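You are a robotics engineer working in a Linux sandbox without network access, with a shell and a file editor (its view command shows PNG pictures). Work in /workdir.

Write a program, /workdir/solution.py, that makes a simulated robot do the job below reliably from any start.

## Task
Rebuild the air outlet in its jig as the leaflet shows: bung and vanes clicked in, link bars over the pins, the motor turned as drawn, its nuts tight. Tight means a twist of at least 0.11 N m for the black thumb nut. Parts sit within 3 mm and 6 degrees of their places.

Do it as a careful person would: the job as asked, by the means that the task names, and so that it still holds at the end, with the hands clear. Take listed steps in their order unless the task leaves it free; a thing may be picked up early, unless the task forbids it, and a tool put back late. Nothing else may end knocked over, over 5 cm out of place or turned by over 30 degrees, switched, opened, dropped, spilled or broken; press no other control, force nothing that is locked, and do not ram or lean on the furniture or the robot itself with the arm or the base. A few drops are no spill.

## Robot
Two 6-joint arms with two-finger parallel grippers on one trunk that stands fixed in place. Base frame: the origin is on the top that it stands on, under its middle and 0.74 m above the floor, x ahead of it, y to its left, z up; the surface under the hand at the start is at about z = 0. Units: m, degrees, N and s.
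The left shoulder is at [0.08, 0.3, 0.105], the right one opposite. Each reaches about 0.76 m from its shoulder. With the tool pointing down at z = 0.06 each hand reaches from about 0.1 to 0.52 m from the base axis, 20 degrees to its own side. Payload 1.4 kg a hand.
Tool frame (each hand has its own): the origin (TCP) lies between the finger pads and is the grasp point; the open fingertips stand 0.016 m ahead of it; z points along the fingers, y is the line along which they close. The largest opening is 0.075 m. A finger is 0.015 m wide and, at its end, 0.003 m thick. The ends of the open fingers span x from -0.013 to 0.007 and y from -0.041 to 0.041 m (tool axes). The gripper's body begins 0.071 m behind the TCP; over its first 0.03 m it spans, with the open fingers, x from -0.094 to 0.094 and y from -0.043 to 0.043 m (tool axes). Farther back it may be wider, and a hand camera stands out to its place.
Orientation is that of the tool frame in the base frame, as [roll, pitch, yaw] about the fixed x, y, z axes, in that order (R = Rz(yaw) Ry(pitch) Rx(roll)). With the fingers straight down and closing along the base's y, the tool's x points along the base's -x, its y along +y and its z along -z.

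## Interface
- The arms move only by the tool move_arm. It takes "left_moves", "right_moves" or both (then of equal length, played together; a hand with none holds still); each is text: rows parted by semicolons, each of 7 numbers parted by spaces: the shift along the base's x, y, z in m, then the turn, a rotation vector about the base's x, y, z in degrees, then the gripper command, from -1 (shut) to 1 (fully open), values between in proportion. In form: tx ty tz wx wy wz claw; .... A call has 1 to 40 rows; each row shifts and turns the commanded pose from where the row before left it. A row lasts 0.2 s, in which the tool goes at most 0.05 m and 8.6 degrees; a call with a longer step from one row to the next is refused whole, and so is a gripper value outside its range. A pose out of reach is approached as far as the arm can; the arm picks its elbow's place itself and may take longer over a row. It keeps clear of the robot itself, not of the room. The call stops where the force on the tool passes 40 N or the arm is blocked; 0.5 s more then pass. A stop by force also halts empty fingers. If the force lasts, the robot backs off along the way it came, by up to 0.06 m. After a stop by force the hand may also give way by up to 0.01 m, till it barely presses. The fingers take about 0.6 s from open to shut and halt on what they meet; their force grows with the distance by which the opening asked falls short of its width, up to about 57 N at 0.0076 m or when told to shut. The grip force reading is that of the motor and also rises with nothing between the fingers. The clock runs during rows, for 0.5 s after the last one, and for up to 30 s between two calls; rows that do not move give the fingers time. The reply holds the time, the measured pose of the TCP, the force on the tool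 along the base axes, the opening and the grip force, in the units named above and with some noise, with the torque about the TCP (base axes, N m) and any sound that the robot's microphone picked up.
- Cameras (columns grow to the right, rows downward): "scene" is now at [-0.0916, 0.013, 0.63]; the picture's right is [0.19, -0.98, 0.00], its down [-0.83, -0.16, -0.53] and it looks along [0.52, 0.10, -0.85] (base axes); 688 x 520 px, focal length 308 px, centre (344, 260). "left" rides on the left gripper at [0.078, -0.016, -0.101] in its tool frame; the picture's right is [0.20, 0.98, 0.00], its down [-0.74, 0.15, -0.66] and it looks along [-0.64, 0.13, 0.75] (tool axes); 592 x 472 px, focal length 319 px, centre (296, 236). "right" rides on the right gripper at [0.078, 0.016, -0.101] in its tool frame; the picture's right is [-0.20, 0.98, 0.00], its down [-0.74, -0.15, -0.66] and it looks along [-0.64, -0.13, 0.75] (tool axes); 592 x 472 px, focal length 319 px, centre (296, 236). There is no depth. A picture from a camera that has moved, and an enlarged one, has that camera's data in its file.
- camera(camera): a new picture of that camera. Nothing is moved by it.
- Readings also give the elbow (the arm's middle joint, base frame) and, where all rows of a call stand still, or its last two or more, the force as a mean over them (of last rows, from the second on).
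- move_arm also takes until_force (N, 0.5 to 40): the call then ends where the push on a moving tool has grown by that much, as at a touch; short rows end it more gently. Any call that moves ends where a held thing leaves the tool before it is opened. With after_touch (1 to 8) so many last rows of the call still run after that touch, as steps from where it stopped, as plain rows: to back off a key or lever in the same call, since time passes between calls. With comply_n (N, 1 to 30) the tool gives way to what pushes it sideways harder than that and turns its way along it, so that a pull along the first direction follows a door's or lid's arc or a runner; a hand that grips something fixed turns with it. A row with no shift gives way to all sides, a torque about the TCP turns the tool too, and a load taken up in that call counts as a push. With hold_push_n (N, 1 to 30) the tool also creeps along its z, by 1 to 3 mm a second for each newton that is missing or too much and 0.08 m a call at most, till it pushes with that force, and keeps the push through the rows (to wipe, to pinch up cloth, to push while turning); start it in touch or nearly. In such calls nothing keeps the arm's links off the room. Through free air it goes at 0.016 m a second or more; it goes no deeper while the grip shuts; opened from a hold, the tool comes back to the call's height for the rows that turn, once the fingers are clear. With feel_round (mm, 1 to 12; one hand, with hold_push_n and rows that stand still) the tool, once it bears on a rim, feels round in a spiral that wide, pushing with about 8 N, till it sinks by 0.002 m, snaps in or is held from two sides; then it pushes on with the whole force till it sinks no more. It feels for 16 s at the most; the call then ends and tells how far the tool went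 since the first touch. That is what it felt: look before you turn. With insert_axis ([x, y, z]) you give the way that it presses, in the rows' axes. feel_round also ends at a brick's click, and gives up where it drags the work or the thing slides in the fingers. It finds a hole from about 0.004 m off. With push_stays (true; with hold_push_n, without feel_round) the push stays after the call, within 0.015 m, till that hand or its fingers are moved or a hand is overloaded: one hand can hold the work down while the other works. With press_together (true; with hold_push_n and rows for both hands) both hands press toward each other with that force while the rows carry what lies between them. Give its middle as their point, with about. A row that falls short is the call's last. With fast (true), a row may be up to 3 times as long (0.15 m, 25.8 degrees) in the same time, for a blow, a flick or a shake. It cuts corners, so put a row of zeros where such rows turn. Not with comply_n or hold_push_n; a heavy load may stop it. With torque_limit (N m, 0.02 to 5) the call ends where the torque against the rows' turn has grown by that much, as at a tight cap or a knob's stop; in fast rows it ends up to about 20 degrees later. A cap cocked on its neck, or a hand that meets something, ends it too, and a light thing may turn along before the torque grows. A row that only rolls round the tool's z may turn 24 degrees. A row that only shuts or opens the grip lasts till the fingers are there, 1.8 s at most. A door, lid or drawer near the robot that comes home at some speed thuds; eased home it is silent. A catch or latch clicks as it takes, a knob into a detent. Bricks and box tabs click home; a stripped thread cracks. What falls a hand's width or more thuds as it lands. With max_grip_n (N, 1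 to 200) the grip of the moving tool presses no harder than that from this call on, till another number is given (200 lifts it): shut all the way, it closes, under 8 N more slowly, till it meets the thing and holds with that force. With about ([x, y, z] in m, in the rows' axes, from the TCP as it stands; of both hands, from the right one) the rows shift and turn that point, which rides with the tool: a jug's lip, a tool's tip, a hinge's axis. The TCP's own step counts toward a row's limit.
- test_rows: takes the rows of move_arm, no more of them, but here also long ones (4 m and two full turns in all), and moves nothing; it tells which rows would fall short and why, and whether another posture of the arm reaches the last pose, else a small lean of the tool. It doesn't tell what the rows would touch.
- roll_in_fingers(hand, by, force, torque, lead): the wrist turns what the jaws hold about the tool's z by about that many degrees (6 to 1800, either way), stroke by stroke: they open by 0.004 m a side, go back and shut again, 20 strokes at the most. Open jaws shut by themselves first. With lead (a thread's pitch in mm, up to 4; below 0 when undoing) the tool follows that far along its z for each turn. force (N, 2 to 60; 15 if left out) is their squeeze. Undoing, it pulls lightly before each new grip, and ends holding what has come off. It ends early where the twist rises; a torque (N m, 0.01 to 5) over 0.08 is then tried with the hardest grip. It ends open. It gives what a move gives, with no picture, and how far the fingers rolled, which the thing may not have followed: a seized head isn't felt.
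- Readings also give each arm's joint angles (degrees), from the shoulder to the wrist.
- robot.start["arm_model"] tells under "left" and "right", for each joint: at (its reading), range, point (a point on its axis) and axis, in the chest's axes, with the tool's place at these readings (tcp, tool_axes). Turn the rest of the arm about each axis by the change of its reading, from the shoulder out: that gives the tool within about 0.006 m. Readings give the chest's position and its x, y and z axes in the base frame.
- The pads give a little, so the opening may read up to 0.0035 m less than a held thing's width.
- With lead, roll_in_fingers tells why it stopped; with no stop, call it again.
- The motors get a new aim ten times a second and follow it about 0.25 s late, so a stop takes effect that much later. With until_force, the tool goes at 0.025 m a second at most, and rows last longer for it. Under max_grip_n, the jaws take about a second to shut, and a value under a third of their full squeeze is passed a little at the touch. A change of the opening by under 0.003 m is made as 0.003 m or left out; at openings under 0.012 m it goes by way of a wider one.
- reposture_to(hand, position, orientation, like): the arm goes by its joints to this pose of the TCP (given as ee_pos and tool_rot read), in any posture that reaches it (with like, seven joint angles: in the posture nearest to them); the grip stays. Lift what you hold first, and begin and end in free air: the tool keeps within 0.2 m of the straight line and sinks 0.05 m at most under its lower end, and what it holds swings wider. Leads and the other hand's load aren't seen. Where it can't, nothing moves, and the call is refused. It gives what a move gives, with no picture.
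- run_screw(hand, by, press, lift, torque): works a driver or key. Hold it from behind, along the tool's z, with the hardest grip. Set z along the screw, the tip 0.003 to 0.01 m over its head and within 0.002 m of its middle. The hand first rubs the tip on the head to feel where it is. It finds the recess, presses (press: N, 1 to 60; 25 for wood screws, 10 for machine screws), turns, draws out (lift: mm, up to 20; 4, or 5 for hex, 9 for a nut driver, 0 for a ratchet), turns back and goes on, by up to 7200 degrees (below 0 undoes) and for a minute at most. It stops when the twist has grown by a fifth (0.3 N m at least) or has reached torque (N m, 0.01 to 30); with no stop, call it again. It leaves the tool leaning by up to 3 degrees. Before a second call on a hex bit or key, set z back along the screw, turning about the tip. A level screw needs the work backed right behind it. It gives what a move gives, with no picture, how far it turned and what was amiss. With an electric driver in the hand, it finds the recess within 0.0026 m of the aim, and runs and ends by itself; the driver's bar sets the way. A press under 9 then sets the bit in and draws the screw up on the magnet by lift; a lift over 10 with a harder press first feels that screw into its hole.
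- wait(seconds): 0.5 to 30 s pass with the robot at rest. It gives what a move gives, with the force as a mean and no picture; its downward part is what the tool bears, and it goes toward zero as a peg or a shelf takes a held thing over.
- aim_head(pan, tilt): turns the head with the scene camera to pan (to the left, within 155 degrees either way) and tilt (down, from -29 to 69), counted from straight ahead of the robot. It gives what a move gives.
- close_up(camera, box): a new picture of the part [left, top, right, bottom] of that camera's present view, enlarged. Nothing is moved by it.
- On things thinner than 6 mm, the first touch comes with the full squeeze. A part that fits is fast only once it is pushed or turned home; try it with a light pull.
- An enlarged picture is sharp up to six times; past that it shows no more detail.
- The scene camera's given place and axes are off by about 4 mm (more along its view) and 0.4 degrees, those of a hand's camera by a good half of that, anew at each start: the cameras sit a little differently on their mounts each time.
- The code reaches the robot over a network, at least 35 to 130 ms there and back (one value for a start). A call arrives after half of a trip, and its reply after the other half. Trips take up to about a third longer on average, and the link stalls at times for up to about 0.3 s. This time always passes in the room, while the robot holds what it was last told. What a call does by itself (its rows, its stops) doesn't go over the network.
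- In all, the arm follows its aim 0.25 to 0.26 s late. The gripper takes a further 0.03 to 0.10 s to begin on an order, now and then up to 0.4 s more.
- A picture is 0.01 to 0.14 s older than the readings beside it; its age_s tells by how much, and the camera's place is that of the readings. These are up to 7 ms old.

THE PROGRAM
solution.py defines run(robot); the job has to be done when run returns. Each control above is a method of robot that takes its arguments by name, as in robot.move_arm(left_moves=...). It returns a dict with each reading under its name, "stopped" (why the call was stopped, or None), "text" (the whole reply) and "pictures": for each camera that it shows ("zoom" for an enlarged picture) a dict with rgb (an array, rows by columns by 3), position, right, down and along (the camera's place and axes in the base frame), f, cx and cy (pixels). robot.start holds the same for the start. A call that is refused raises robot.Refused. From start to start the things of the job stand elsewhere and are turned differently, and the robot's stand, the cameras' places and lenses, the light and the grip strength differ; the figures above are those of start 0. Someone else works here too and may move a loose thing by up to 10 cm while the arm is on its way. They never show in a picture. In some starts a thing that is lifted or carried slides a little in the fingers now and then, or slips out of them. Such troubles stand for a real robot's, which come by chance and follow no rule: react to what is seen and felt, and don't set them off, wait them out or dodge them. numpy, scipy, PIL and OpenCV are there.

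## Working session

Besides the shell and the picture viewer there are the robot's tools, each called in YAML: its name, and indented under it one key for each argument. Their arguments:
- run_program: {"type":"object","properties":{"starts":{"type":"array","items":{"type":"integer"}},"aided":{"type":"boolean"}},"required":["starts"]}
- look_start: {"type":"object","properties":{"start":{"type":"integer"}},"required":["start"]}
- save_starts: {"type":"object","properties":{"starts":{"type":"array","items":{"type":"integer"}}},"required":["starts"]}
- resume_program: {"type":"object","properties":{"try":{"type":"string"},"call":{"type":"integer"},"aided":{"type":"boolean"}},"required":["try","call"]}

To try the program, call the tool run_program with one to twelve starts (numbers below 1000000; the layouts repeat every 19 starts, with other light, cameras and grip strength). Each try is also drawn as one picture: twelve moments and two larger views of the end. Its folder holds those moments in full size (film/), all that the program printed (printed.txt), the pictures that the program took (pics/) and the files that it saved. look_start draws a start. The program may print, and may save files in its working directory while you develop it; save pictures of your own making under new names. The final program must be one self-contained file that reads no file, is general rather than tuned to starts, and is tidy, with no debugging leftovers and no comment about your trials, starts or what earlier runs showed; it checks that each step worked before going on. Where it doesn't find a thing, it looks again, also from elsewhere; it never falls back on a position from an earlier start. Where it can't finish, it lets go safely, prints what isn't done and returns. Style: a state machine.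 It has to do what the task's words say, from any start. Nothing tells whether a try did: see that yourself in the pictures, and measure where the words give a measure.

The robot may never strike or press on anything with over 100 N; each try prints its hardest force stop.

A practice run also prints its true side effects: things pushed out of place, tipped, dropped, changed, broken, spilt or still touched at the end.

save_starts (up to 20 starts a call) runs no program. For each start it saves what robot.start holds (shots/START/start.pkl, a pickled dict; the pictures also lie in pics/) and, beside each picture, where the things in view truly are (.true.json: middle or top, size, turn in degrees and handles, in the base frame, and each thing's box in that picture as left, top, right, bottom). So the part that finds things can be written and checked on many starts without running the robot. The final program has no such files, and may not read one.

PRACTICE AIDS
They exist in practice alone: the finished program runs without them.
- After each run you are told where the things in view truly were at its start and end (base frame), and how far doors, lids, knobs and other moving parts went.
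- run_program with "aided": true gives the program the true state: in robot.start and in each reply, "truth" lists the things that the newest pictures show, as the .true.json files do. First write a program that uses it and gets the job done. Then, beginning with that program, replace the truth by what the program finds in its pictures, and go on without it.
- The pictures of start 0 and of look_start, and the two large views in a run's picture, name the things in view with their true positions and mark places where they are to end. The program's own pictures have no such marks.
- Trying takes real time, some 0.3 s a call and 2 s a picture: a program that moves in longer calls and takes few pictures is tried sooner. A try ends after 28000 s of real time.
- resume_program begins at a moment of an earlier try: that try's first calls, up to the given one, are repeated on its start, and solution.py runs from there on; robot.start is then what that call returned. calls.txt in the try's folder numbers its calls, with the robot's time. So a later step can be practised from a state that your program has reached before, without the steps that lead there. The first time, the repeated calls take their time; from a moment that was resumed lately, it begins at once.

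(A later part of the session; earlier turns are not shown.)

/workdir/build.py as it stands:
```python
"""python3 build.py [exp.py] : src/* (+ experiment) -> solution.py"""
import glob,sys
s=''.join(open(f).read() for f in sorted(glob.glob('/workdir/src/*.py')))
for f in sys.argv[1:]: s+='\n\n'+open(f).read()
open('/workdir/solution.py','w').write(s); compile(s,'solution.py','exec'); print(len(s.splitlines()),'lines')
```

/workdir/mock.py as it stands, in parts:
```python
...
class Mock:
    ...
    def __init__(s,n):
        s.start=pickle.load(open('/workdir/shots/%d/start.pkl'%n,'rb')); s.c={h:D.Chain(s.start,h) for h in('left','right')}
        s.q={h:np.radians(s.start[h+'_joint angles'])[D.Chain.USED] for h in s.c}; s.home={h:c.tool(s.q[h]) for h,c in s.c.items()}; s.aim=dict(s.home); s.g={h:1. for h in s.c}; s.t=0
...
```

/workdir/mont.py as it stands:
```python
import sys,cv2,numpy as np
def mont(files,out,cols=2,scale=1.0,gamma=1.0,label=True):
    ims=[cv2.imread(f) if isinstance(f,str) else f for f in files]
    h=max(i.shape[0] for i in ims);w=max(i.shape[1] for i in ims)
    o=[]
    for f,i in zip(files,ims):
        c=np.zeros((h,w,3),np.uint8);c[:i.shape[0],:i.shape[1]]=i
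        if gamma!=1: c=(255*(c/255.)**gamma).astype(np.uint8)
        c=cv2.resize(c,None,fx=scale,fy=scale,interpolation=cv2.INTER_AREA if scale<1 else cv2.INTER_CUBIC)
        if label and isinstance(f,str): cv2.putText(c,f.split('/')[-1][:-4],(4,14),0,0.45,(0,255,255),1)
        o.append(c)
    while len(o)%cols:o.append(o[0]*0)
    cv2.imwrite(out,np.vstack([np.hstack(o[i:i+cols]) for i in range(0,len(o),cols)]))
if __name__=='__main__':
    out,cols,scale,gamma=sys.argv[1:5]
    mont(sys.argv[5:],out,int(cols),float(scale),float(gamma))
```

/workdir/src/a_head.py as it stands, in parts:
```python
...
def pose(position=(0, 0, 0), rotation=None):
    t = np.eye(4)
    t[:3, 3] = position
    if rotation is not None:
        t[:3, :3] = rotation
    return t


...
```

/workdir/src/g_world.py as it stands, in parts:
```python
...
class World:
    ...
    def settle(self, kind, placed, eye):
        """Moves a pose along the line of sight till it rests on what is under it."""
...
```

```bash
cd /workdir && cat > ed.py <<'E'
def sub(f,a,b,n=1):
    import glob
    f=glob.glob('/workdir/src/%s*.py'%f)[0] if len(f)==1 else '/workdir/'+f
    s=open(f).read(); assert s.count(a)>=1,(f,a); assert n!=1 or s.count(a)==1,('many',a); open(f,'w').write(s.replace(a,b,n))
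E
python3 - <<'E'
from ed import sub
sub('i','''        world, kind = self.world, thing.kind
        rests =''','''        world, kind, origin = self.world, thing.kind, picture.pose[:3, 3]
        rests =''')
sub('i','''            guesses = [guess for guess, near in zip(found, same) if near][:4]
''','''            guesses = [world.settle(kind, guess, origin) for guess, near in zip(found, same) if near][:4]
''')
sub('i','world.settle(kind, placed, picture.pose[:3, 3])','world.settle(kind, placed, origin)')
E
python3 build.py exp/dbg.py; timeout 300 python3 mock.py 3 | tail -5; cut -c1-160 tmp/log.txt | head -20
```

```text
2198 lines
   0 drain bung survey t0 real0 left F[-0.1 -0.3  0. ] gap 75.0
   1   survey scene [-117.8  228.3 1441. ] walls [ 800. -620.  620.] lost ['frame', 'leaflet', 'vane board', 'vane board', 'link board', 'motor board', 'link ba
   1    fit frame OK sup 0.99 n106 col 0.84 sh 0.91 at [320.2   5.1  22.2] yaw -0 up 1.00 moved [12.  -7.8  2.7 -0.4 -0.1 -2.1] n001
   1    fit leaflet OK sup 1.00 n95 col 0.89 sh 0.91 at [ 642.9 -109.   136.4] yaw -7 up 1.00 moved [ -1.8 -14.    7.7  -0.2   1.   -0.1] n002
   2    fit vane board OK sup 0.89 n138 col 0.73 sh 1.00 at [ 443.9 -196.5   38. ] yaw -0 up 1.00 moved [-1.4  0.8  0.  -0.1 -0.1  1.5] n003
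   3    fit vane board OK sup 0.91 n123 col 0.66 sh 0.74 at [447.3 192.6  37.7] yaw 7 up 1.00 moved [-2.1 -0.3 -0.3  0.3 -0.1 -1. ] n004
   4    fit link board NO sup 0.50 n33 col 0.35 sh 0.82 at [243.2 433.5   7.6] yaw 111 up 1.00 moved [-2.6  4.9 -0.9  0.2 -0.1 -1.5] n005
   5    fit link board NO sup 0.62 n37 col 0.53 sh 0.42 at [ 365.7 -348.3    8.1] yaw 91 up 1.00 moved [ 2.9 -1.1 -0.4 -0.1  0.2 -6. ] n006
   6    fit link board NO sup 0.44 n25 col 0.67 sh 0.76 at [205.2 419.2   7.9] yaw 112 up 1.00 moved [-35.1  -0.2  -0.6   0.1   0.1  -1.4] n007
   7    fit motor board NO sup 1.00 n32 col 0.67 sh 0.40 at [ 345.8 -373.5    9.6] yaw 0 up 1.00 moved [-1.  -4.3 -0.3 -0.1  0.1 -1.2] n008
   8    fit motor board NO sup 0.51 n19 col 0.65 sh 0.82 at [206.6 413.2   9.8] yaw -68 up 1.00 moved [-2.7 -1.9 -0.   0.  -0.   0.1] n009
   9    fit link bar NO sup 1.00 n25 col 0.40 sh 0.62 at [218.7 397.4   3.9] yaw -158 up 1.00 moved [  3.8 -16.1  -0.1  -0.    0.1  -1.9] n010
  10    fit link bar NO sup 0.62 n23 col 0.34 sh 0.83 at [251.6 452.6   3.8] yaw 22 up 1.00 moved [-1.4 -7.6 -0.2  0.  -0.1 -1.4] n011
  11    fit bung NO sup 0.88 n15 col 0.87 sh 1.00 at [404.3 -56.6  12.5] yaw 31 up 1.00 moved [-1.   0.9 -0.5  0.  -0.   0.1] n012
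  16   survey scene [-117.8  228.3 1441. ] walls [ 800. -620.  620.] lost ['link board', 'motor board', 'link bar', 'link bar', 'motor', 'bung', 'nut', 'nut']
  17    fit link board NO sup 0.50 n32 col 0.34 sh 0.77 at [243.4 433.5   7.8] yaw 112 up 1.00 moved [-0.7  7.5 -0.7  0.2 -0.  -3.1] n013
  18    fit link board NO sup 0.56 n44 col 0.51 sh 0.71 at [ 363.4 -347.7   10.3] yaw 91 up 1.00 moved [ -0.8 -37.9   1.8   0.1   0.1  -2.1] n014
  19    fit motor board NO sup 0.64 n35 col 0.67 sh 0.71 at [ 345.  -373.9    9.6] yaw 179 up 1.00 moved [-9.  -4.1 -0.2  0.2 -0.2 12. ] n015
  20    fit motor board NO sup 0.67 n24 col 0.54 sh 0.71 at [232.2 402.3   9.7] yaw -158 up 1.00 moved [ 4.2  1.3 -0.2  0.   0.1  0.9] n016
  21    fit motor board NO sup 0.20 n10 col 0.52 sh 0.90 at [ 322.7 -323.8   11.1] yaw -144 up 1.00 moved [ 5.3 14.1  1.2 -0.   0.   0. ] n017
```

run_program:
  starts: [6,11,13,14]

```text
start 6: the program ran to its end; ended at 729 s after 385 calls; force stops 0; side effects: none; picture: runs/021_start6/film.png
truly, at the start (base frame, m): link bar middle [0.323, 0.397, 0.021], turned -79.0 degrees; link bar middle [0.372, 0.406, 0.021], turned -79.0 degrees; swing motor middle [0.152, -0.381, 0.011], turned 113.0 degrees; air vane middle [0.42, 0.205, 0.042], turned -83.0 degrees; air vane middle [0.425, 0.165, 0.042], turned -83.0 degrees; air vane middle [0.43, 0.126, 0.042], turned -83.0 degrees; air vane middle [0.435, 0.086, 0.042], turned -83.0 degrees; air vane middle [0.447, -0.122, 0.042], turned -88.0 degrees; air vane middle [0.448, -0.162, 0.042], turned -88.0 degrees; air vane middle [0.449, -0.202, 0.042], turned -88.0 degrees; air vane middle [0.45, -0.242, 0.042], turned -88.0 degrees; black thumb nut middle [0.291, -0.435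, 0.017], turned -101.0 degrees; black thumb nut middle [0.531, -0.398, 0.009], turned -64.0 degrees; drain bung middle [0.18, -0.197, 0.013], turned -155.0 degrees; motor board middle [0.343, -0.37, 0.01], turned -90.0 degrees; link board middle [0.347, 0.401, 0.009], turned -79.0 degrees
truly, at the end (base frame, m): link bar middle [0.323, 0.397, 0.021], turned -79.0 degrees; link bar middle [0.372, 0.406, 0.021], turned -79.0 degrees; swing motor middle [0.152, -0.381, 0.011], turned 113.0 degrees; air vane middle [0.316, 0.184, 0.055], turned -91.0 degrees; air vane middle [0.315, 0.146, 0.054], turned -91.0 degrees; air vane middle [0.314, 0.108, 0.053], turned -91.0 degrees; air vane middle [0.435, 0.086, 0.042], turned -83.0 degrees; air vane middle [0.447, -0.122, 0.042], turned -88.0 degrees; air vane middle [0.448, -0.162, 0.042], turned -88.0 degrees; air vane middle [0.449, -0.202, 0.042], turned -88.0 degrees; air vane middle [0.45, -0.242, 0.042], turned -88.0 degrees; black thumb nut middle [0.291, -0.435, 0.017], turned -101.0 degrees; black thumb nut middle [0.531, -0.398, 0.009], turned -64.0 degrees; drain bung middle [0.307, 0.223, 0.036], turned -121.0 degrees; motor board middle [0.343, -0.37, 0.01], turned -90.0 degrees; link board middle [0.347, 0.401, 0.009], turned -79.0 degrees
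drain bung, pick: the fingers shut to 20.2 mm
vane 3, press: it stands 13 mm over its seat
vane 3, press: it stands 12 mm over its seat
vane 3, press: it stands 12 mm over its seat
vane 3, press: it stands 14 mm over its seat
vane 3, check: it does not sit in its place
vane 3: no click was heard
vane 3, check: it does not sit in its place
vane 3: no click was heard
vane 3: it is not where it was
vane 3, find: it is not found
vane 3, find: it is not found
Not done: vane 3, vane 4, vane 5, vane 6, vane 7, vane 8, link bar 1, link bar 2, motor, nut 1, nut 2
calls 385 real 780

start 11: the program ran to its end; ended at 480 s after 309 calls; force stops 0; side effects: none; picture: runs/021_start11/film.png
truly, at the start (base frame, m): link bar middle [0.234, 0.343, 0.021], turned -74.0 degrees; link bar middle [0.282, 0.357, 0.021], turned -74.0 degrees; swing motor middle [0.307, -0.333, 0.016], turned -39.0 degrees; air vane middle [0.372, 0.1, 0.042], turned -83.0 degrees; air vane middle [0.376, 0.061, 0.042], turned -83.0 degrees; air vane middle [0.381, 0.021, 0.042], turned -83.0 degrees; air vane middle [0.385, -0.019, 0.042], turned -83.0 degrees; air vane middle [0.397, -0.204, 0.042], turned -84.0 degrees; air vane middle [0.401, -0.244, 0.042], turned -84.0 degrees; air vane middle [0.405, -0.284, 0.042], turned -84.0 degrees; air vane middle [0.409, -0.323, 0.042], turned -84.0 degrees; black thumb nut middle [0.091, -0.428, 0.009], turned -4.0 degrees; black thumb nut middle [0.425, -0.549, 0.009], turned -36.0 degrees; drain bung middle [0.404, -0.462, 0.013], turned -21.0 degrees; vane board middle [0.407, -0.263, 0.01], turned -84.0 degrees; link board middle [0.258, 0.35, 0.009], turned -74.0 degrees
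truly, at the end (base frame, m): link bar middle [0.234, 0.343, 0.021], turned -74.0 degrees; link bar middle [0.282, 0.357, 0.021], turned -74.0 degrees; swing motor middle [0.307, -0.333, 0.016], turned -39.0 degrees; air vane middle [0.264, 0.12, 0.044], turned -90.0 degrees; air vane middle [0.264, 0.082, 0.044], turned -90.0 degrees; air vane middle [0.381, 0.02, 0.042], turned -84.0 degrees; air vane middle [0.385, -0.02, 0.042], turned -84.0 degrees; air vane middle [0.397, -0.204, 0.042], turned -84.0 degrees; air vane middle [0.401, -0.244, 0.042], turned -84.0 degrees; air vane middle [0.405, -0.284, 0.042], turned -84.0 degrees; air vane middle [0.409, -0.323, 0.042], turned -84.0 degrees; black thumb nut middle [0.091, -0.428, 0.009], turned -4.0 degrees; black thumb nut middle [0.425, -0.549, 0.009], turned -36.0 degrees; drain bung middle [0.256, 0.158, 0.024], turned 61.0 degrees; link board middle [0.258, 0.35, 0.009], turned -74.0 degrees; vane board middle [0.407, -0.263, 0.01], turned -84.0 degrees
vane 3: it is not where it was
vane 3: it is not where it was
vane 3: it is not where it was
vane 3: it is not where it was
vane 3: it is not where it was
vane 3: it is not where it was
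vane 3: it is not where it was
vane 3: it is not where it was
vane 3: it is not where it was
vane 3: it is not where it was
vane 3: it is not where it was
vane 3: it is not where it was
vane 3: it is not where it was
vane 3: it is not where it was
vane 3: it is not where it was
vane 3: it is not where it was
Not done: vane 3, vane 4, vane 5, vane 6, vane 7, vane 8, link bar 1, link bar 2, motor, nut 1, nut 2
calls 309 real 555

start 13: the program ran to its end; ended at 319 s after 198 calls; force stops 0; side effects: w outlet vane1 is still touched; picture: runs/021_start13/film.png
truly, at the start (base frame, m): link bar middle [0.297, 0.283, 0.021], turned -91.0 degrees; link bar middle [0.347, 0.281, 0.021], turned -91.0 degrees; swing motor middle [0.558, -0.482, 0.011], turned 140.0 degrees; air vane middle [0.458, 0.184, 0.042], turned -100.0 degrees; air vane middle [0.451, 0.145, 0.042], turned -100.0 degrees; air vane middle [0.444, 0.105, 0.042], turned -100.0 degrees; air vane middle [0.437, 0.066, 0.042], turned -100.0 degrees; air vane middle [0.432, -0.135, 0.042], turned -75.0 degrees; air vane middle [0.443, -0.173, 0.042], turned -75.0 degrees; air vane middle [0.453, -0.212, 0.042], turned -75.0 degrees; air vane middle [0.464, -0.25, 0.042], turned -75.0 degrees; black thumb nut middle [0.237, -0.366, 0.009], turned -115.0 degrees; drain bung middle [0.333, -0.462, 0.021], turned -133.0 degrees; link board middle [0.322, 0.282, 0.009], turned -91.0 degrees; vane board middle [0.452, -0.191, 0.01], turned -75.0 degrees; vane board middle [0.451, 0.124, 0.01], turned -100.0 degrees
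truly, at the end (base frame, m): link bar middle [0.297, 0.283, 0.021], turned -91.0 degrees; link bar middle [0.347, 0.281, 0.021], turned -91.0 degrees; swing motor middle [0.558, -0.482, 0.011], turned 140.0 degrees; air vane middle [0.314, 0.07, 0.044], turned -90.0 degrees; air vane middle [0.319, 0.303, 0.255], turned -89.0 degrees; air vane middle [0.444, 0.105, 0.042], turned -100.0 degrees; air vane middle [0.437, 0.066, 0.042], turned -100.0 degrees; air vane middle [0.432, -0.135, 0.042], turned -75.0 degrees; air vane middle [0.443, -0.173, 0.042], turned -75.0 degrees; air vane middle [0.453, -0.212, 0.042], turned -75.0 degrees; air vane middle [0.464, -0.25, 0.042], turned -75.0 degrees; black thumb nut middle [0.242, -0.465, 0.009], turned -52.0 degrees; black thumb nut middle [0.237, -0.366, 0.009], turned -115.0 degrees; drain bung middle [0.306, 0.108, 0.024], turned -84.0 degrees; link board middle [0.322, 0.282, 0.009], turned -91.0 degrees; motor board middle [0.343, -0.47, 0.01], turned -90.0 degrees
vane 2, press: it stands 11 mm over its seat
vane 2, press: it stands 11 mm over its seat
vane 2, press: it stands 12 mm over its seat
vane 2, press: it stands 11 mm over its seat
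vane 2, press: it stands 12 mm over its seat
vane 2, press: it stands 12 mm over its seat
vane 2, press: it stands 12 mm over its seat
vane 2, press: it stands 12 mm over its seat
Not done: vane 2, vane 3, vane 4, vane 5, vane 6, vane 7, vane 8, link bar 1, link bar 2, motor, nut 1, nut 2
calls 198 real 375

start 14: the program ran to its end; ended at 580 s after 344 calls; force stops 0; side effects: w outlet vane3 is still touched; picture: runs/021_start14/film.png
truly, at the start (base frame, m): link bar middle [0.38, 0.409, 0.021], turned -61.0 degrees; link bar middle [0.424, 0.433, 0.021], turned -61.0 degrees; swing motor middle [0.273, -0.403, 0.019], turned -100.0 degrees; air vane middle [0.436, 0.167, 0.042], turned -80.0 degrees; air vane middle [0.443, 0.127, 0.042], turned -80.0 degrees; air vane middle [0.451, 0.088, 0.042], turned -80.0 degrees; air vane middle [0.458, 0.048, 0.042], turned -80.0 degrees; air vane middle [0.459, -0.111, 0.042], turned -106.0 degrees; air vane middle [0.448, -0.149, 0.042], turned -106.0 degrees; air vane middle [0.436, -0.188, 0.042], turned -106.0 degrees; air vane middle [0.425, -0.226, 0.042], turned -106.0 degrees; black thumb nut middle [0.332, -0.39, 0.009], turned 49.0 degrees; black thumb nut middle [0.493, -0.362, 0.009], turned -39.0 degrees; link board middle [0.402, 0.421, 0.009], turned -61.0 degrees; vane board middle [0.446, -0.17, 0.01], turned -106.0 degrees; motor board middle [0.229, -0.335, 0.01], turned -81.0 degrees
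truly, at the end (base frame, m): link bar middle [0.38, 0.409, 0.021], turned -61.0 degrees; link bar middle [0.424, 0.433, 0.021], turned -61.0 degrees; swing motor middle [0.273, -0.403, 0.019], turned -100.0 degrees; air vane middle [0.314, 0.17, 0.044], turned -90.0 degrees; air vane middle [0.314, 0.132, 0.044], turned -90.0 degrees; air vane middle [0.314, 0.094, 0.044], turned -90.0 degrees; air vane middle [0.32, 0.303, 0.257], turned -89.0 degrees; air vane middle [0.459, -0.111, 0.042], turned -106.0 degrees; air vane middle [0.448, -0.149, 0.042], turned -106.0 degrees; air vane middle [0.436, -0.188, 0.042], turned -106.0 degrees; air vane middle [0.425, -0.226, 0.042], turned -106.0 degrees; black thumb nut middle [0.332, -0.39, 0.009], turned 49.0 degrees; black thumb nut middle [0.493, -0.362, 0.009], turned -39.0 degrees; drain bung middle [0.306, 0.208, 0.024], turned -3.0 degrees; motor board middle [0.229, -0.335, 0.01], turned -81.0 degrees; link board middle [0.402, 0.421, 0.009], turned -61.0 degrees
vane 1, press: it stands 8 mm over its seat
vane 1, press: it stands 9 mm over its seat
vane 3: it is not where it was
vane 3: it is not where it was
vane 3: it is not where it was
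vane 3, press: it stands 9 mm over its seat
vane 4, press: it stands 11 mm over its seat
vane 4, press: it stands 11 mm over its seat
vane 4, press: it stands 11 mm over its seat
vane 4, press: it stands 11 mm over its seat
vane 4, press: it stands 11 mm over its seat
vane 4, press: it stands 12 mm over its seat
vane 4, press: it stands 11 mm over its seat
vane 4, press: it stands 11 mm over its seat
Not done: vane 4, vane 5, vane 6, vane 7, vane 8, link bar 1, link bar 2, motor, nut 1, nut 2
calls 344 real 664
```

```bash
cd /workdir && sed -n '/WORLD/,$p' runs/021_start13/log.txt | cut -c1-200 | head -150
```

```text
  55 WORLD frame (array([327.4, -92.2,  19.5]), 0)
  55 WORLD leaflet (array([638.9,   0.2, 130.1]), 4)
  55 WORLD vane board (array([ 460.8, -188.1,   38. ]), 16)
  55 WORLD vane board (array([456.8, 128. ,  38. ]), -9)
  55 WORLD link board (array([328.3, 284.2,   8.5]), -1)
  55 WORLD motor board (array([ 354.1, -466.5,    9.9]), 0)
  55 WORLD link bar (array([304.2, 284.8,  21. ]), 179)
  55 WORLD link bar (array([353.9, 283.6,  21. ]), 179)
  55 WORLD motor (array([ 570.9, -479. ,   11. ]), -130)
  55 WORLD bung (array([ 344.4, -459.1,   21. ]), 11)
  55 WORLD nut (array([ 247.6, -364.2,    9. ]), 64)
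  55 WORLD nut (array([ 256.6, -468.7,    9. ]), 129)
  56 drain bung choose t85 real107 right F[ 2.3 -2.3  1.6] gap 75.0
  56 drain bung plan t85 real107 right F[ 2.3 -2.3  1.6] gap 75.0
  56   move right final cost 1.0 to [312.9 110.7  10.4] lean 15>15
  56 drain bung pick t85 real107 right F[ 2.3 -2.3  1.6] gap 75.0
  59    fit bung OK sup 0.89 n155 col 0.98 sh 0.89 at [ 343.7 -460.1   20. ] yaw 15 up 1.00 moved [-0.7 -0.9 -1.  -0.5 -0.7  4. ] n038
  60       steer [-0.5  0.1  0.1] F[-0.1  0.   0.9] gap 33.6
  61    fit bung OK sup 0.82 n185 col 0.98 sh 0.91 at [ 341.5 -460.1   20.5] yaw 10 up 1.00 moved [-2.1  0.4  0.5  0.1 -0.1 -0.9] n039
  62       steer [-0.6 -0.7  0.6] F[-1.3 -0.1  0.6] gap 33.6
  64       steer [-0.1  0.4 -1.5] off [  28.5 -570.6   15.5] [  0.2  -0.3 -50. ] F[-0.1  0.  -2.9] gap 14.6
  64 drain bung insert t101 real120 right off [  28.5 -570.6   15.5] [  0.2  -0.3 -50. ] F[-0.1  0.  -2.9] gap 14.6
  67    frame True 0.98 n151 tcp moved [ 3.6 -2.  -3.8] [-0.7 -0.2  0. ] 
  67    held 0.86/0.85 0.85/0.85 0.84/0.85 shift [ 0.1 -0.2  0.1] [ 0.  -0.3  0. ] n040
  68       steer [-0.5 -1.1 -2. ] off [-0.5 -1.2 12.6] [-0.2  0.  -0.2] F[-1.3 -2.6 -0.4] gap 14.6
  69    frame True 0.98 n157 tcp moved [ 0.2 -0.3  0.1] [-0.1 -0.1 -0.1] 
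  69    held 0.83/0.86 0.85/0.86 shift [-0.1 -0.2  0.1] [-0.   0.4 -0. ] n041
  70       steer [-0.5  0.3 -1.2] off [-0.6  0.1 13.4] [-0.3  0.1  0.1] F[1.  1.7 0.6] gap 14.6
  71       steer [ 0.2  1.7 -1.2] off [ 0.2  1.8 13.4] [ 0.1 -0.1  0.1] F[2.  4.9 0.7] gap 14.6
  72       steer [-0.   1.3 -1.4] off [-0.   1.3 13.2] [ 0.  -0.   0.1] F[0.5 4.6 0.3] gap 14.6
  73       steer [-1.  -0.6 -3.6] off [-1.1 -0.8 11. ] [-0.4  0.2  0.1] F[2.8 5.8 0.1] gap 14.6
  74       steer [-0.1 -0.1  1.2] off [-0.1 -0.1  1.2] [ 0. -0.  0.] F[0.2 0.4 1.7] gap 14.6
  74 drain bung press t123 real146 right off [-0.1 -0.1  1.2] [ 0. -0.  0.] F[0.2 0.4 1.7] gap 14.6
  75       press 5 off [-0.5 -0.8 -0. ] [-0.1  0.1  0. ] F[-1.2 -0.8  3.9] gap 14.6
  76       press 9 off [-0.6 -1.  -1.2] [-0.2  0.1 -0. ] F[ 1.2  1.2 10. ] gap 14.6
  77       press 13 off [-1.1 -1.2 -2.3] [-0.3  0.3 -0.1] F[-0.2  0.3 13.6] gap 14.6
  78       press 17 off [-1.9 -1.  -3.2] [-0.2  0.5 -0. ] F[-0.8 -1.3 15.7] gap 14.6
  79       press 21 off [-2.7 -1.1 -4.5] [-0.3  0.7 -0.1] F[-0.3 -2.  18.7] gap 14.6
  80    !! snap None
  80       press 25 off [-4.1 -2.8 -7.6] [-0.6  1.  -0.1] F[-1.8 -0.3 22.9] gap 14.6
  81       press 0 off [-0.1 -0.4 -1.7] [-0.1 -0.  -0.1] F[-1.1 -1.8 -0.8] gap 14.6
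  81 drain bung release t132 real159 right off [-0.1 -0.4 -1.7] [-0.1 -0.  -0.1] F[-1.1 -1.8 -0.8] gap 14.6
  83       steer [ 0.9 -0.5 -5.1] F[-0.1  0.1 -2.7] gap 33.6
  83 drain bung plan t136 real161 right F[-0.1  0.1 -2.7] gap 33.6
  83 drain bung check t136 real161 right F[-0.1  0.1 -2.7] gap 33.6
  84    frame True 1.00 n229 tcp moved [-0.3 -0.4 -1.9] [-0.   0.1 -0.1] 
  84    fit bung OK sup 0.95 n154 col 0.95 sh 0.57 at [314.5 111.2  22.6] yaw 60 up 1.00 moved [ 1.7 -1.   0.9  0.3 -0.5  0. ] n042
  84 drain bung choose t136 real162 right F[-0.1  0.1 -2.7] gap 33.6
  84 vane 1 plan t136 real162 right F[-0.1  0.1 -2.7] gap 33.6
  84   move left final cost 0.4 to [326.2  72.8  21. ] lean 10>10
  84 vane 1 pick t136 real162 right F[-0.1  0.1 -2.7] gap 33.6
  88    fit vane board OK sup 0.88 n500 col 0.70 sh 0.98 at [458.2 126.   36.7] yaw -10 up 1.00 moved [ 1.6 -1.8 -1.3 -0.2  0.1 -0.2] n043
  89       steer [-0.7  0.3  0.8] F[-0.5  0.8  1.5] gap 34.2
  90    fit vane board OK sup 0.88 n489 col 0.55 sh 0.52 at [458.6 126.2  37.2] yaw -10 up 1.00 moved [0.2 0.3 0.4 0.1 0.2 0. ] n044
  91       steer [ 1.5 -0.6  0.5] F[-0.5 -0.3  1.4] gap 34.2
  92       steer [-1.6  0.3 -2.5] F[ 2.9 -1.3  0.9] gap 34.2
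  94       steer [-0.9  0.2 -0.5] off [142.  112.8  17.5] [  0.1   0.7 -10.2] F[-1.7  1.1 -2.4] gap 2.5
  94 vane 1 insert t157 real184 left off [142.  112.8  17.5] [  0.1   0.7 -10.2] F[-1.7  1.1 -2.4] gap 2.5
  96    frame True 0.99 n206 tcp moved [-0.  -0.9 -0.4] [ 0.2 -0.2 -0. ] 
  96    held 0.87/0.32 0.87/0.32 0.85/0.30 shift [0.2 0.  0.4] [-0.2  0.   0.2] n045
  97       steer [-0.1 -0.4 -2.2] off [-0.6  0.  12.2] [ 0.6  0.6 -0.1] F[ 2.2 -2.5  0.4] gap 2.5
  98    frame True 1.00 n191 tcp moved [ 0.3  0.7 -0.3] [0.  0.  0.1] 
  98    held 0.85/0.28 0.85/0.28 shift [-0.1  0.   0.1] [0.  0.1 0. ] n046
  99       steer [-0.   0.5 -5. ] off [-0.4  0.8  9.4] [0.4 0.5 0.1] F[ 3.5 -2.4  1.1] gap 2.5
 100       steer [-0.6  0.9  0.2] off [-0.6  0.9 14.6] [-0.   0.   0.1] F[ 0.4  0.6 -2.9] gap 2.5
 101       steer [ 0.2  0.2 -0.4] off [ 0.2  0.2 14. ] [0.  0.1 0.1] F[-3.2  2.9 -2.5] gap 2.5
 102       steer [0.2 0.3 0.8] off [0.  0.5 0.8] [0.2 0.2 0.1] F[ 0.7 -1.3  8. ] gap 2.5
 102 vane 1 press t172 real202 left off [0.  0.5 0.8] [0.2 0.2 0.1] F[ 0.7 -1.3  8. ] gap 2.5
 103       press 5 off [-0.1  0.5  0.3] [0.2 0.2 0.1] F[ 0.2 -0.5  9.9] gap 2.5
 104       press 9 off [-0.3  0.7 -0.2] [0.2 0.3 0.1] F[ 0.3  0.  13.1] gap 2.5
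 105    !! snap None
 105       press 13 off [-0.3  0.7 -1.5] [0.2 0.3 0.1] F[ 0.6 -0.9 17.2] gap 2.5
 106       press 0 off [ 0.   0.4 -1. ] [0.1 0.2 0.1] F[-0.5  0.6  0. ] gap 2.5
 106 vane 1 release t177 real209 left off [ 0.   0.4 -1. ] [0.1 0.2 0.1] F[-0.5  0.6  0. ] gap 2.5
 108       steer [ 0.1 -0.  -0.5] F[ 1.2  0.4 -1.6] gap 33.6
 108 vane 1 plan t180 real212 left F[ 1.2  0.4 -1.6] gap 33.6
 108 vane 1 check t180 real212 left F[ 1.2  0.4 -1.6] gap 33.6
 109    frame True 0.87 n191 tcp moved [-0.  -0.4 -0.2] [0.  0.1 0. ] 
 109    fit vane OK sup 0.92 n190 col 0.19 sh 0.92 at [322.4  72.6  43.7] yaw 0 up 1.00 moved [ 0.1 -0.4  0.9  0.2 -0.2 -0.1] n047
 109 vane 1 choose t180 real213 left F[ 1.2  0.4 -1.6] gap 33.6
 109 vane 2 plan t180 real213 left F[ 1.2  0.4 -1.6] gap 33.6
 109   move left final cost 0.6 to [326.5  34.8  21. ] lean 15>15
 109 vane 2 pick t180 real213 left F[ 1.2  0.4 -1.6] gap 33.6
 112    fit vane board OK sup 0.82 n498 col 0.78 sh 0.98 at [458.4 125.6  36.1] yaw -10 up 1.00 moved [ 0.1 -0.4 -1.1  0.2 -0.2  0.1] n048
 113       steer [-1.  -0.5 -1.6] F[-0.1  0.1  1.7] gap 33.6
 114    fit vane board OK sup 0.84 n492 col 0.61 sh 0.58 at [458.9 125.5  36.6] yaw -9 up 1.00 moved [ 0.5 -0.   0.5  0.1  0.1  0. ] n049
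 115       steer [ 0.1  1.  -0.2] F[ 0.5 -0.2  1.8] gap 33.6
 117       steer [ 0.  -0.1 -1.3] off [136.7 111.2  16.3] [  0.3   0.4 -10.1] F[-0.7  0.4 -2.4] gap 2.5
 117 vane 2 insert t197 real227 left off [136.7 111.2  16.3] [  0.3   0.4 -10.1] F[-0.7  0.4 -2.4] gap 2.5
 119    frame True 0.81 n131 tcp moved [-0.3  0.7 -0.6] [ 0.2  0.1 -0. ] n050
 119    held 0.88/0.42 0.88/0.42 0.88/0.42 shift [-0.1  0.   0.1] [-0.1  0.2  0.2] n051
 120       steer [-0.2  0.7 -0.6] off [-0.5  0.6 13.8] [-0.1  0.3  0.1] F[ 1.3 -1.6  1.1] gap 2.5
 121    frame True 0.80 n123 tcp moved [-1.1  0.9  3. ] [-0.   0.5  0.3] n052
 121    held 0.89/0.41 0.94/0.41 shift [ 0. -0. -0.] [-0.  -0.1 -0. ] n053
 122       steer [-0.7  0.3 -1.5] off [-0.7  0.4 12.9] [0.1 0.  0.1] F[-0.4  0.3  2.5] gap 2.5
 123       steer [ 0.1 -0.5  1.7] off [ 0.2 -0.4 16.1] [ 0.1 -0.1 -0.2] F[-1.   1.5 -2.7] gap 2.5
 124       steer [-0.7  0.4 11.2] off [-0.5  0.4 11.2] [ 0.  -0.2 -0.2] F[-1.9  0.6 12.9] gap 2.5
 124 vane 2 press t210 real244 left off [-0.5  0.4 11.2] [ 0.  -0.2 -0.2] F[-1.9  0.6 12.9] gap 2.5
 125       press 5 off [-0.8  0.7 10.6] [-0.2 -0.4 -0.2] F[-0.8 -1.  15.3] gap 2.5
 126       steer [-0.4  0.3 -0.8] off [-1.1  0.9 21.8] [-0.3 -0.5 -0.2] F[-0.1  0.  -2.2] gap 2.5
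 126   SETBACK Setback('it stands 11 mm over its seat')
 126 vane 2 recover t213 real248 left off [-1.1  0.9 21.6] [-0.3 -0.5 -0.2] F[-0.1  0.  -2.2] gap 2.5
 126 vane 2 choose t213 real248 left off [-1.1  0.9 21.6] [-0.3 -0.5 -0.2] F[-0.1  0.  -2.2] gap 2.5
 126 vane 2 plan t213 real248 left off [-1.1  0.9 21.6] [-0.3 -0.5 -0.2] F[-0.1  0.  -2.2] gap 2.5
 126   move left final cost 0.1 to [326.5  34.8  21. ] lean 15>15
 126 vane 2 insert t213 real248 left off [-1.1  0.9 21.6] [-0.3 -0.5 -0.2] F[-0.1  0.  -2.2] gap 2.5
 128    frame True 0.82 n136 tcp moved [-0.6  0.3  1.7] [0.  0.3 0. ] n054
 128    held 0.88/0.43 0.91/0.43 0.90/0.43 shift [0.1 0.1 0.1] [0.  0.1 0. ] n055
 129       steer [ 0.7 -0.3 -0.5] off [ 0.5 -0.1 13.9] [ 0.2  0.2 -0. ] F[-0.6  0.   3.9] gap 2.5
 130    frame True 0.89 n131 tcp moved [-0.  0. -0.] [0.  0.4 0.1] 
 130    held 0.87/0.43 0.89/0.43 shift [ 0. -0.  0.] [ 0.  -0.  -0.1] n056
 131       steer [-0.5  0.1 12.4] off [-0.2 -0.3 12.4] [-0.4 -0.5 -0.2] F[ 0.8 -1.3 10.4] gap 2.5
 131 vane 2 press t220 real259 left off [-0.2 -0.3 12.4] [-0.4 -0.5 -0.2] F[ 0.8 -1.3 10.4] gap 2.5
 132       press 5 off [-0.3 -0.1 11.5] [-0.8 -0.8 -0.2] F[-0.4  0.1 15.5] gap 2.5
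 133       steer [ 0.9 -0.9  0.4] off [ 0.7 -1.1 23.9] [-0.9 -0.9 -0.2] F[ 0.6 -0.5 -2.4] gap 2.5
 133   SETBACK Setback('it stands 11 mm over its seat')
 133 vane 2 recover t223 real262 left off [ 0.7 -1.1 22.8] [-0.9 -0.9 -0.2] F[ 0.6 -0.5 -2.4] gap 2.5
 133 vane 2 choose t223 real262 left off [ 0.7 -1.1 22.8] [-0.9 -0.9 -0.2] F[ 0.6 -0.5 -2.4] gap 2.5
 133 vane 2 plan t223 real262 left off [ 0.7 -1.1 22.8] [-0.9 -0.9 -0.2] F[ 0.6 -0.5 -2.4] gap 2.5
 133   move left final cost 0.1 to [326.5  34.8  21. ] lean 15>15
 133 vane 2 insert t223 real262 left off [ 0.7 -1.1 22.8] [-0.9 -0.9 -0.2] F[ 0.6 -0.5 -2.4] gap 2.5
 135    frame True 0.82 n133 tcp moved [-0.1  0.4  1.3] [-0.   0.2  0. ] n057
 135    held 0.95/0.41 0.93/0.41 0.95/0.40 shift [0.4 0.1 0.8] [-0.  -0.1  0. ] n058
 136       steer [-0.9  1.5 -0.4] off [ 0.1  1.8 14. ] [ 0.4  0.3 -0. ] F[-0.8 -1.2  6.1] gap 2.5
 137    frame True 0.83 n125 tcp moved [-0.1  0.1 -0.2] [0.  0.3 0.1] n059
 137    held 0.94/0.35 0.96/0.36 shift [-0.2 -0.1  0.2] [-0.   0.1  0. ] n060
 138       steer [ 0.7 -0.6  0.1] off [ 2.1 -0.8 14.5] [-0.3 -0.1  0. ] F[ 3.3 -3.   0.9] gap 2.5
 139       steer [0.1 0.6 0. ] off [ 1.4  0.6 14.4] [0. 0. 0.] F[-2.9  3.2 -1.5] gap 2.5
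 140       steer [0.4 0.3 0.4] off [ 1.7  0.3 14.8] [-0.  0.  0.] F[-1.   0.7 -0.4] gap 2.5
 141       steer [ 0.6 -0.1 12.4] off [ 2.1 -0.3 12.4] [-0.3 -0.3  0. ] F[-0.4 -0.4 14.4] gap 2.5
 141 vane 2 press t234 real276 left off [ 2.1 -0.3 12.4] [-0.3 -0.3  0. ] F[-0.4 -0.4 14.4] gap 2.5
 142       press 5 off [ 1.8  0.1 11.7] [-0.7 -0.7  0. ] F[-0.3 -0.1 16.2] gap 2.5
 143       steer [ 0.6 -0.5  0.6] off [ 2.4 -0.5 24.2] [-0.8 -0.8  0. ] F[-0.4 -0.8 -2.8] gap 2.5
 143   SETBACK Setback('it stands 12 mm over its seat')
 143 vane 2 recover t237 real279 left off [ 2.4 -0.5 23. ] [-0.8 -0.8  0. ] F[-0.4 -0.8 -2.8] gap 2.5
 143 vane 2 choose t237 real279 left off [ 2.4 -0.5 23. ] [-0.8 -0.8  0. ] F[-0.4 -0.8 -2.8] gap 2.5
 143 vane 2 plan t237 real279 left off [ 2.4 -0.5 23. ] [-0.8 -0.8  0. ] F[-0.4 -0.8 -2.8] gap 2.5
 143   move left final cost 0.1 to [326.5  34.8  21. ] lean 15>15
 143 vane 2 insert t237 real279 left off [ 2.4 -0.5 23. ] [-0.8 -0.8  0. ] F[-0.4 -0.8 -2.8] gap 2.5
 145    frame True 0.85 n137 tcp moved [0.1 0.4 0.9] [-0.   0.1  0.1] 
 145    held 0.96/0.39 0.92/0.40 0.91/0.39 shift [0.2 0.1 1.1] [ 0.1  0.1 -0. ] n061
 146       steer [ 0.2  0.3 -0.2] off [-1.2  0.4 14.2] [0.1 0.2 0.1] F[ 2.8 -3.7  0.5] gap 2.5
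 147    frame True 0.85 n123 tcp moved [-0.6 -0.  -0.8] [0.1 0.3 0. ] 
 147    held 0.90/0.42 0.93/0.42 shift [-0.  -0.1  0. ] [-0.1 -0.1  0. ] n062
 148       steer [-0.5  0.3 -0.9] off [-2.1  0.3 13.5] [-0.   0.3  0.1] F[ 2.9 -3.8  0.3] gap 2.5
 149       steer [-0.5  0.3 -0.9] off [-2.1  0.3 13.4] [-0.   0.3  0.1] F[ 0. -1. -1.] gap 2.5
 150       steer [-0.5  0.3 -0.9] off [-2.1  0.3 13.4] [-0.   0.3  0.1] F[ 0.2  0.5 -1.1] gap 2.5
 151       steer [ 0.1  0.9 -0.9] off [-1.3  1.  13.5] [0.2 0.1 0.2] F[ 0.7 -0.7 -1.4] gap 2.5
 152       steer [ 0.3  0.2 11.6] off [-0.9  0.2 11.6] [-0.  -0.1  0.1] F[-0.1 -1.4 14.7] gap 2.5
 152 vane 2 press t249 real294 left off [-0.9  0.2 11.6] [-0.  -0.1  0.1] F[-0.1 -1.4 14.7] gap 2.5
```

```bash
cd /workdir && python3 mont.py tmp/m.png 3 1 1 runs/021_start13/n0{46,49,50,51,52,53,57,59,60}.jpg
```

```text
(no output)
```

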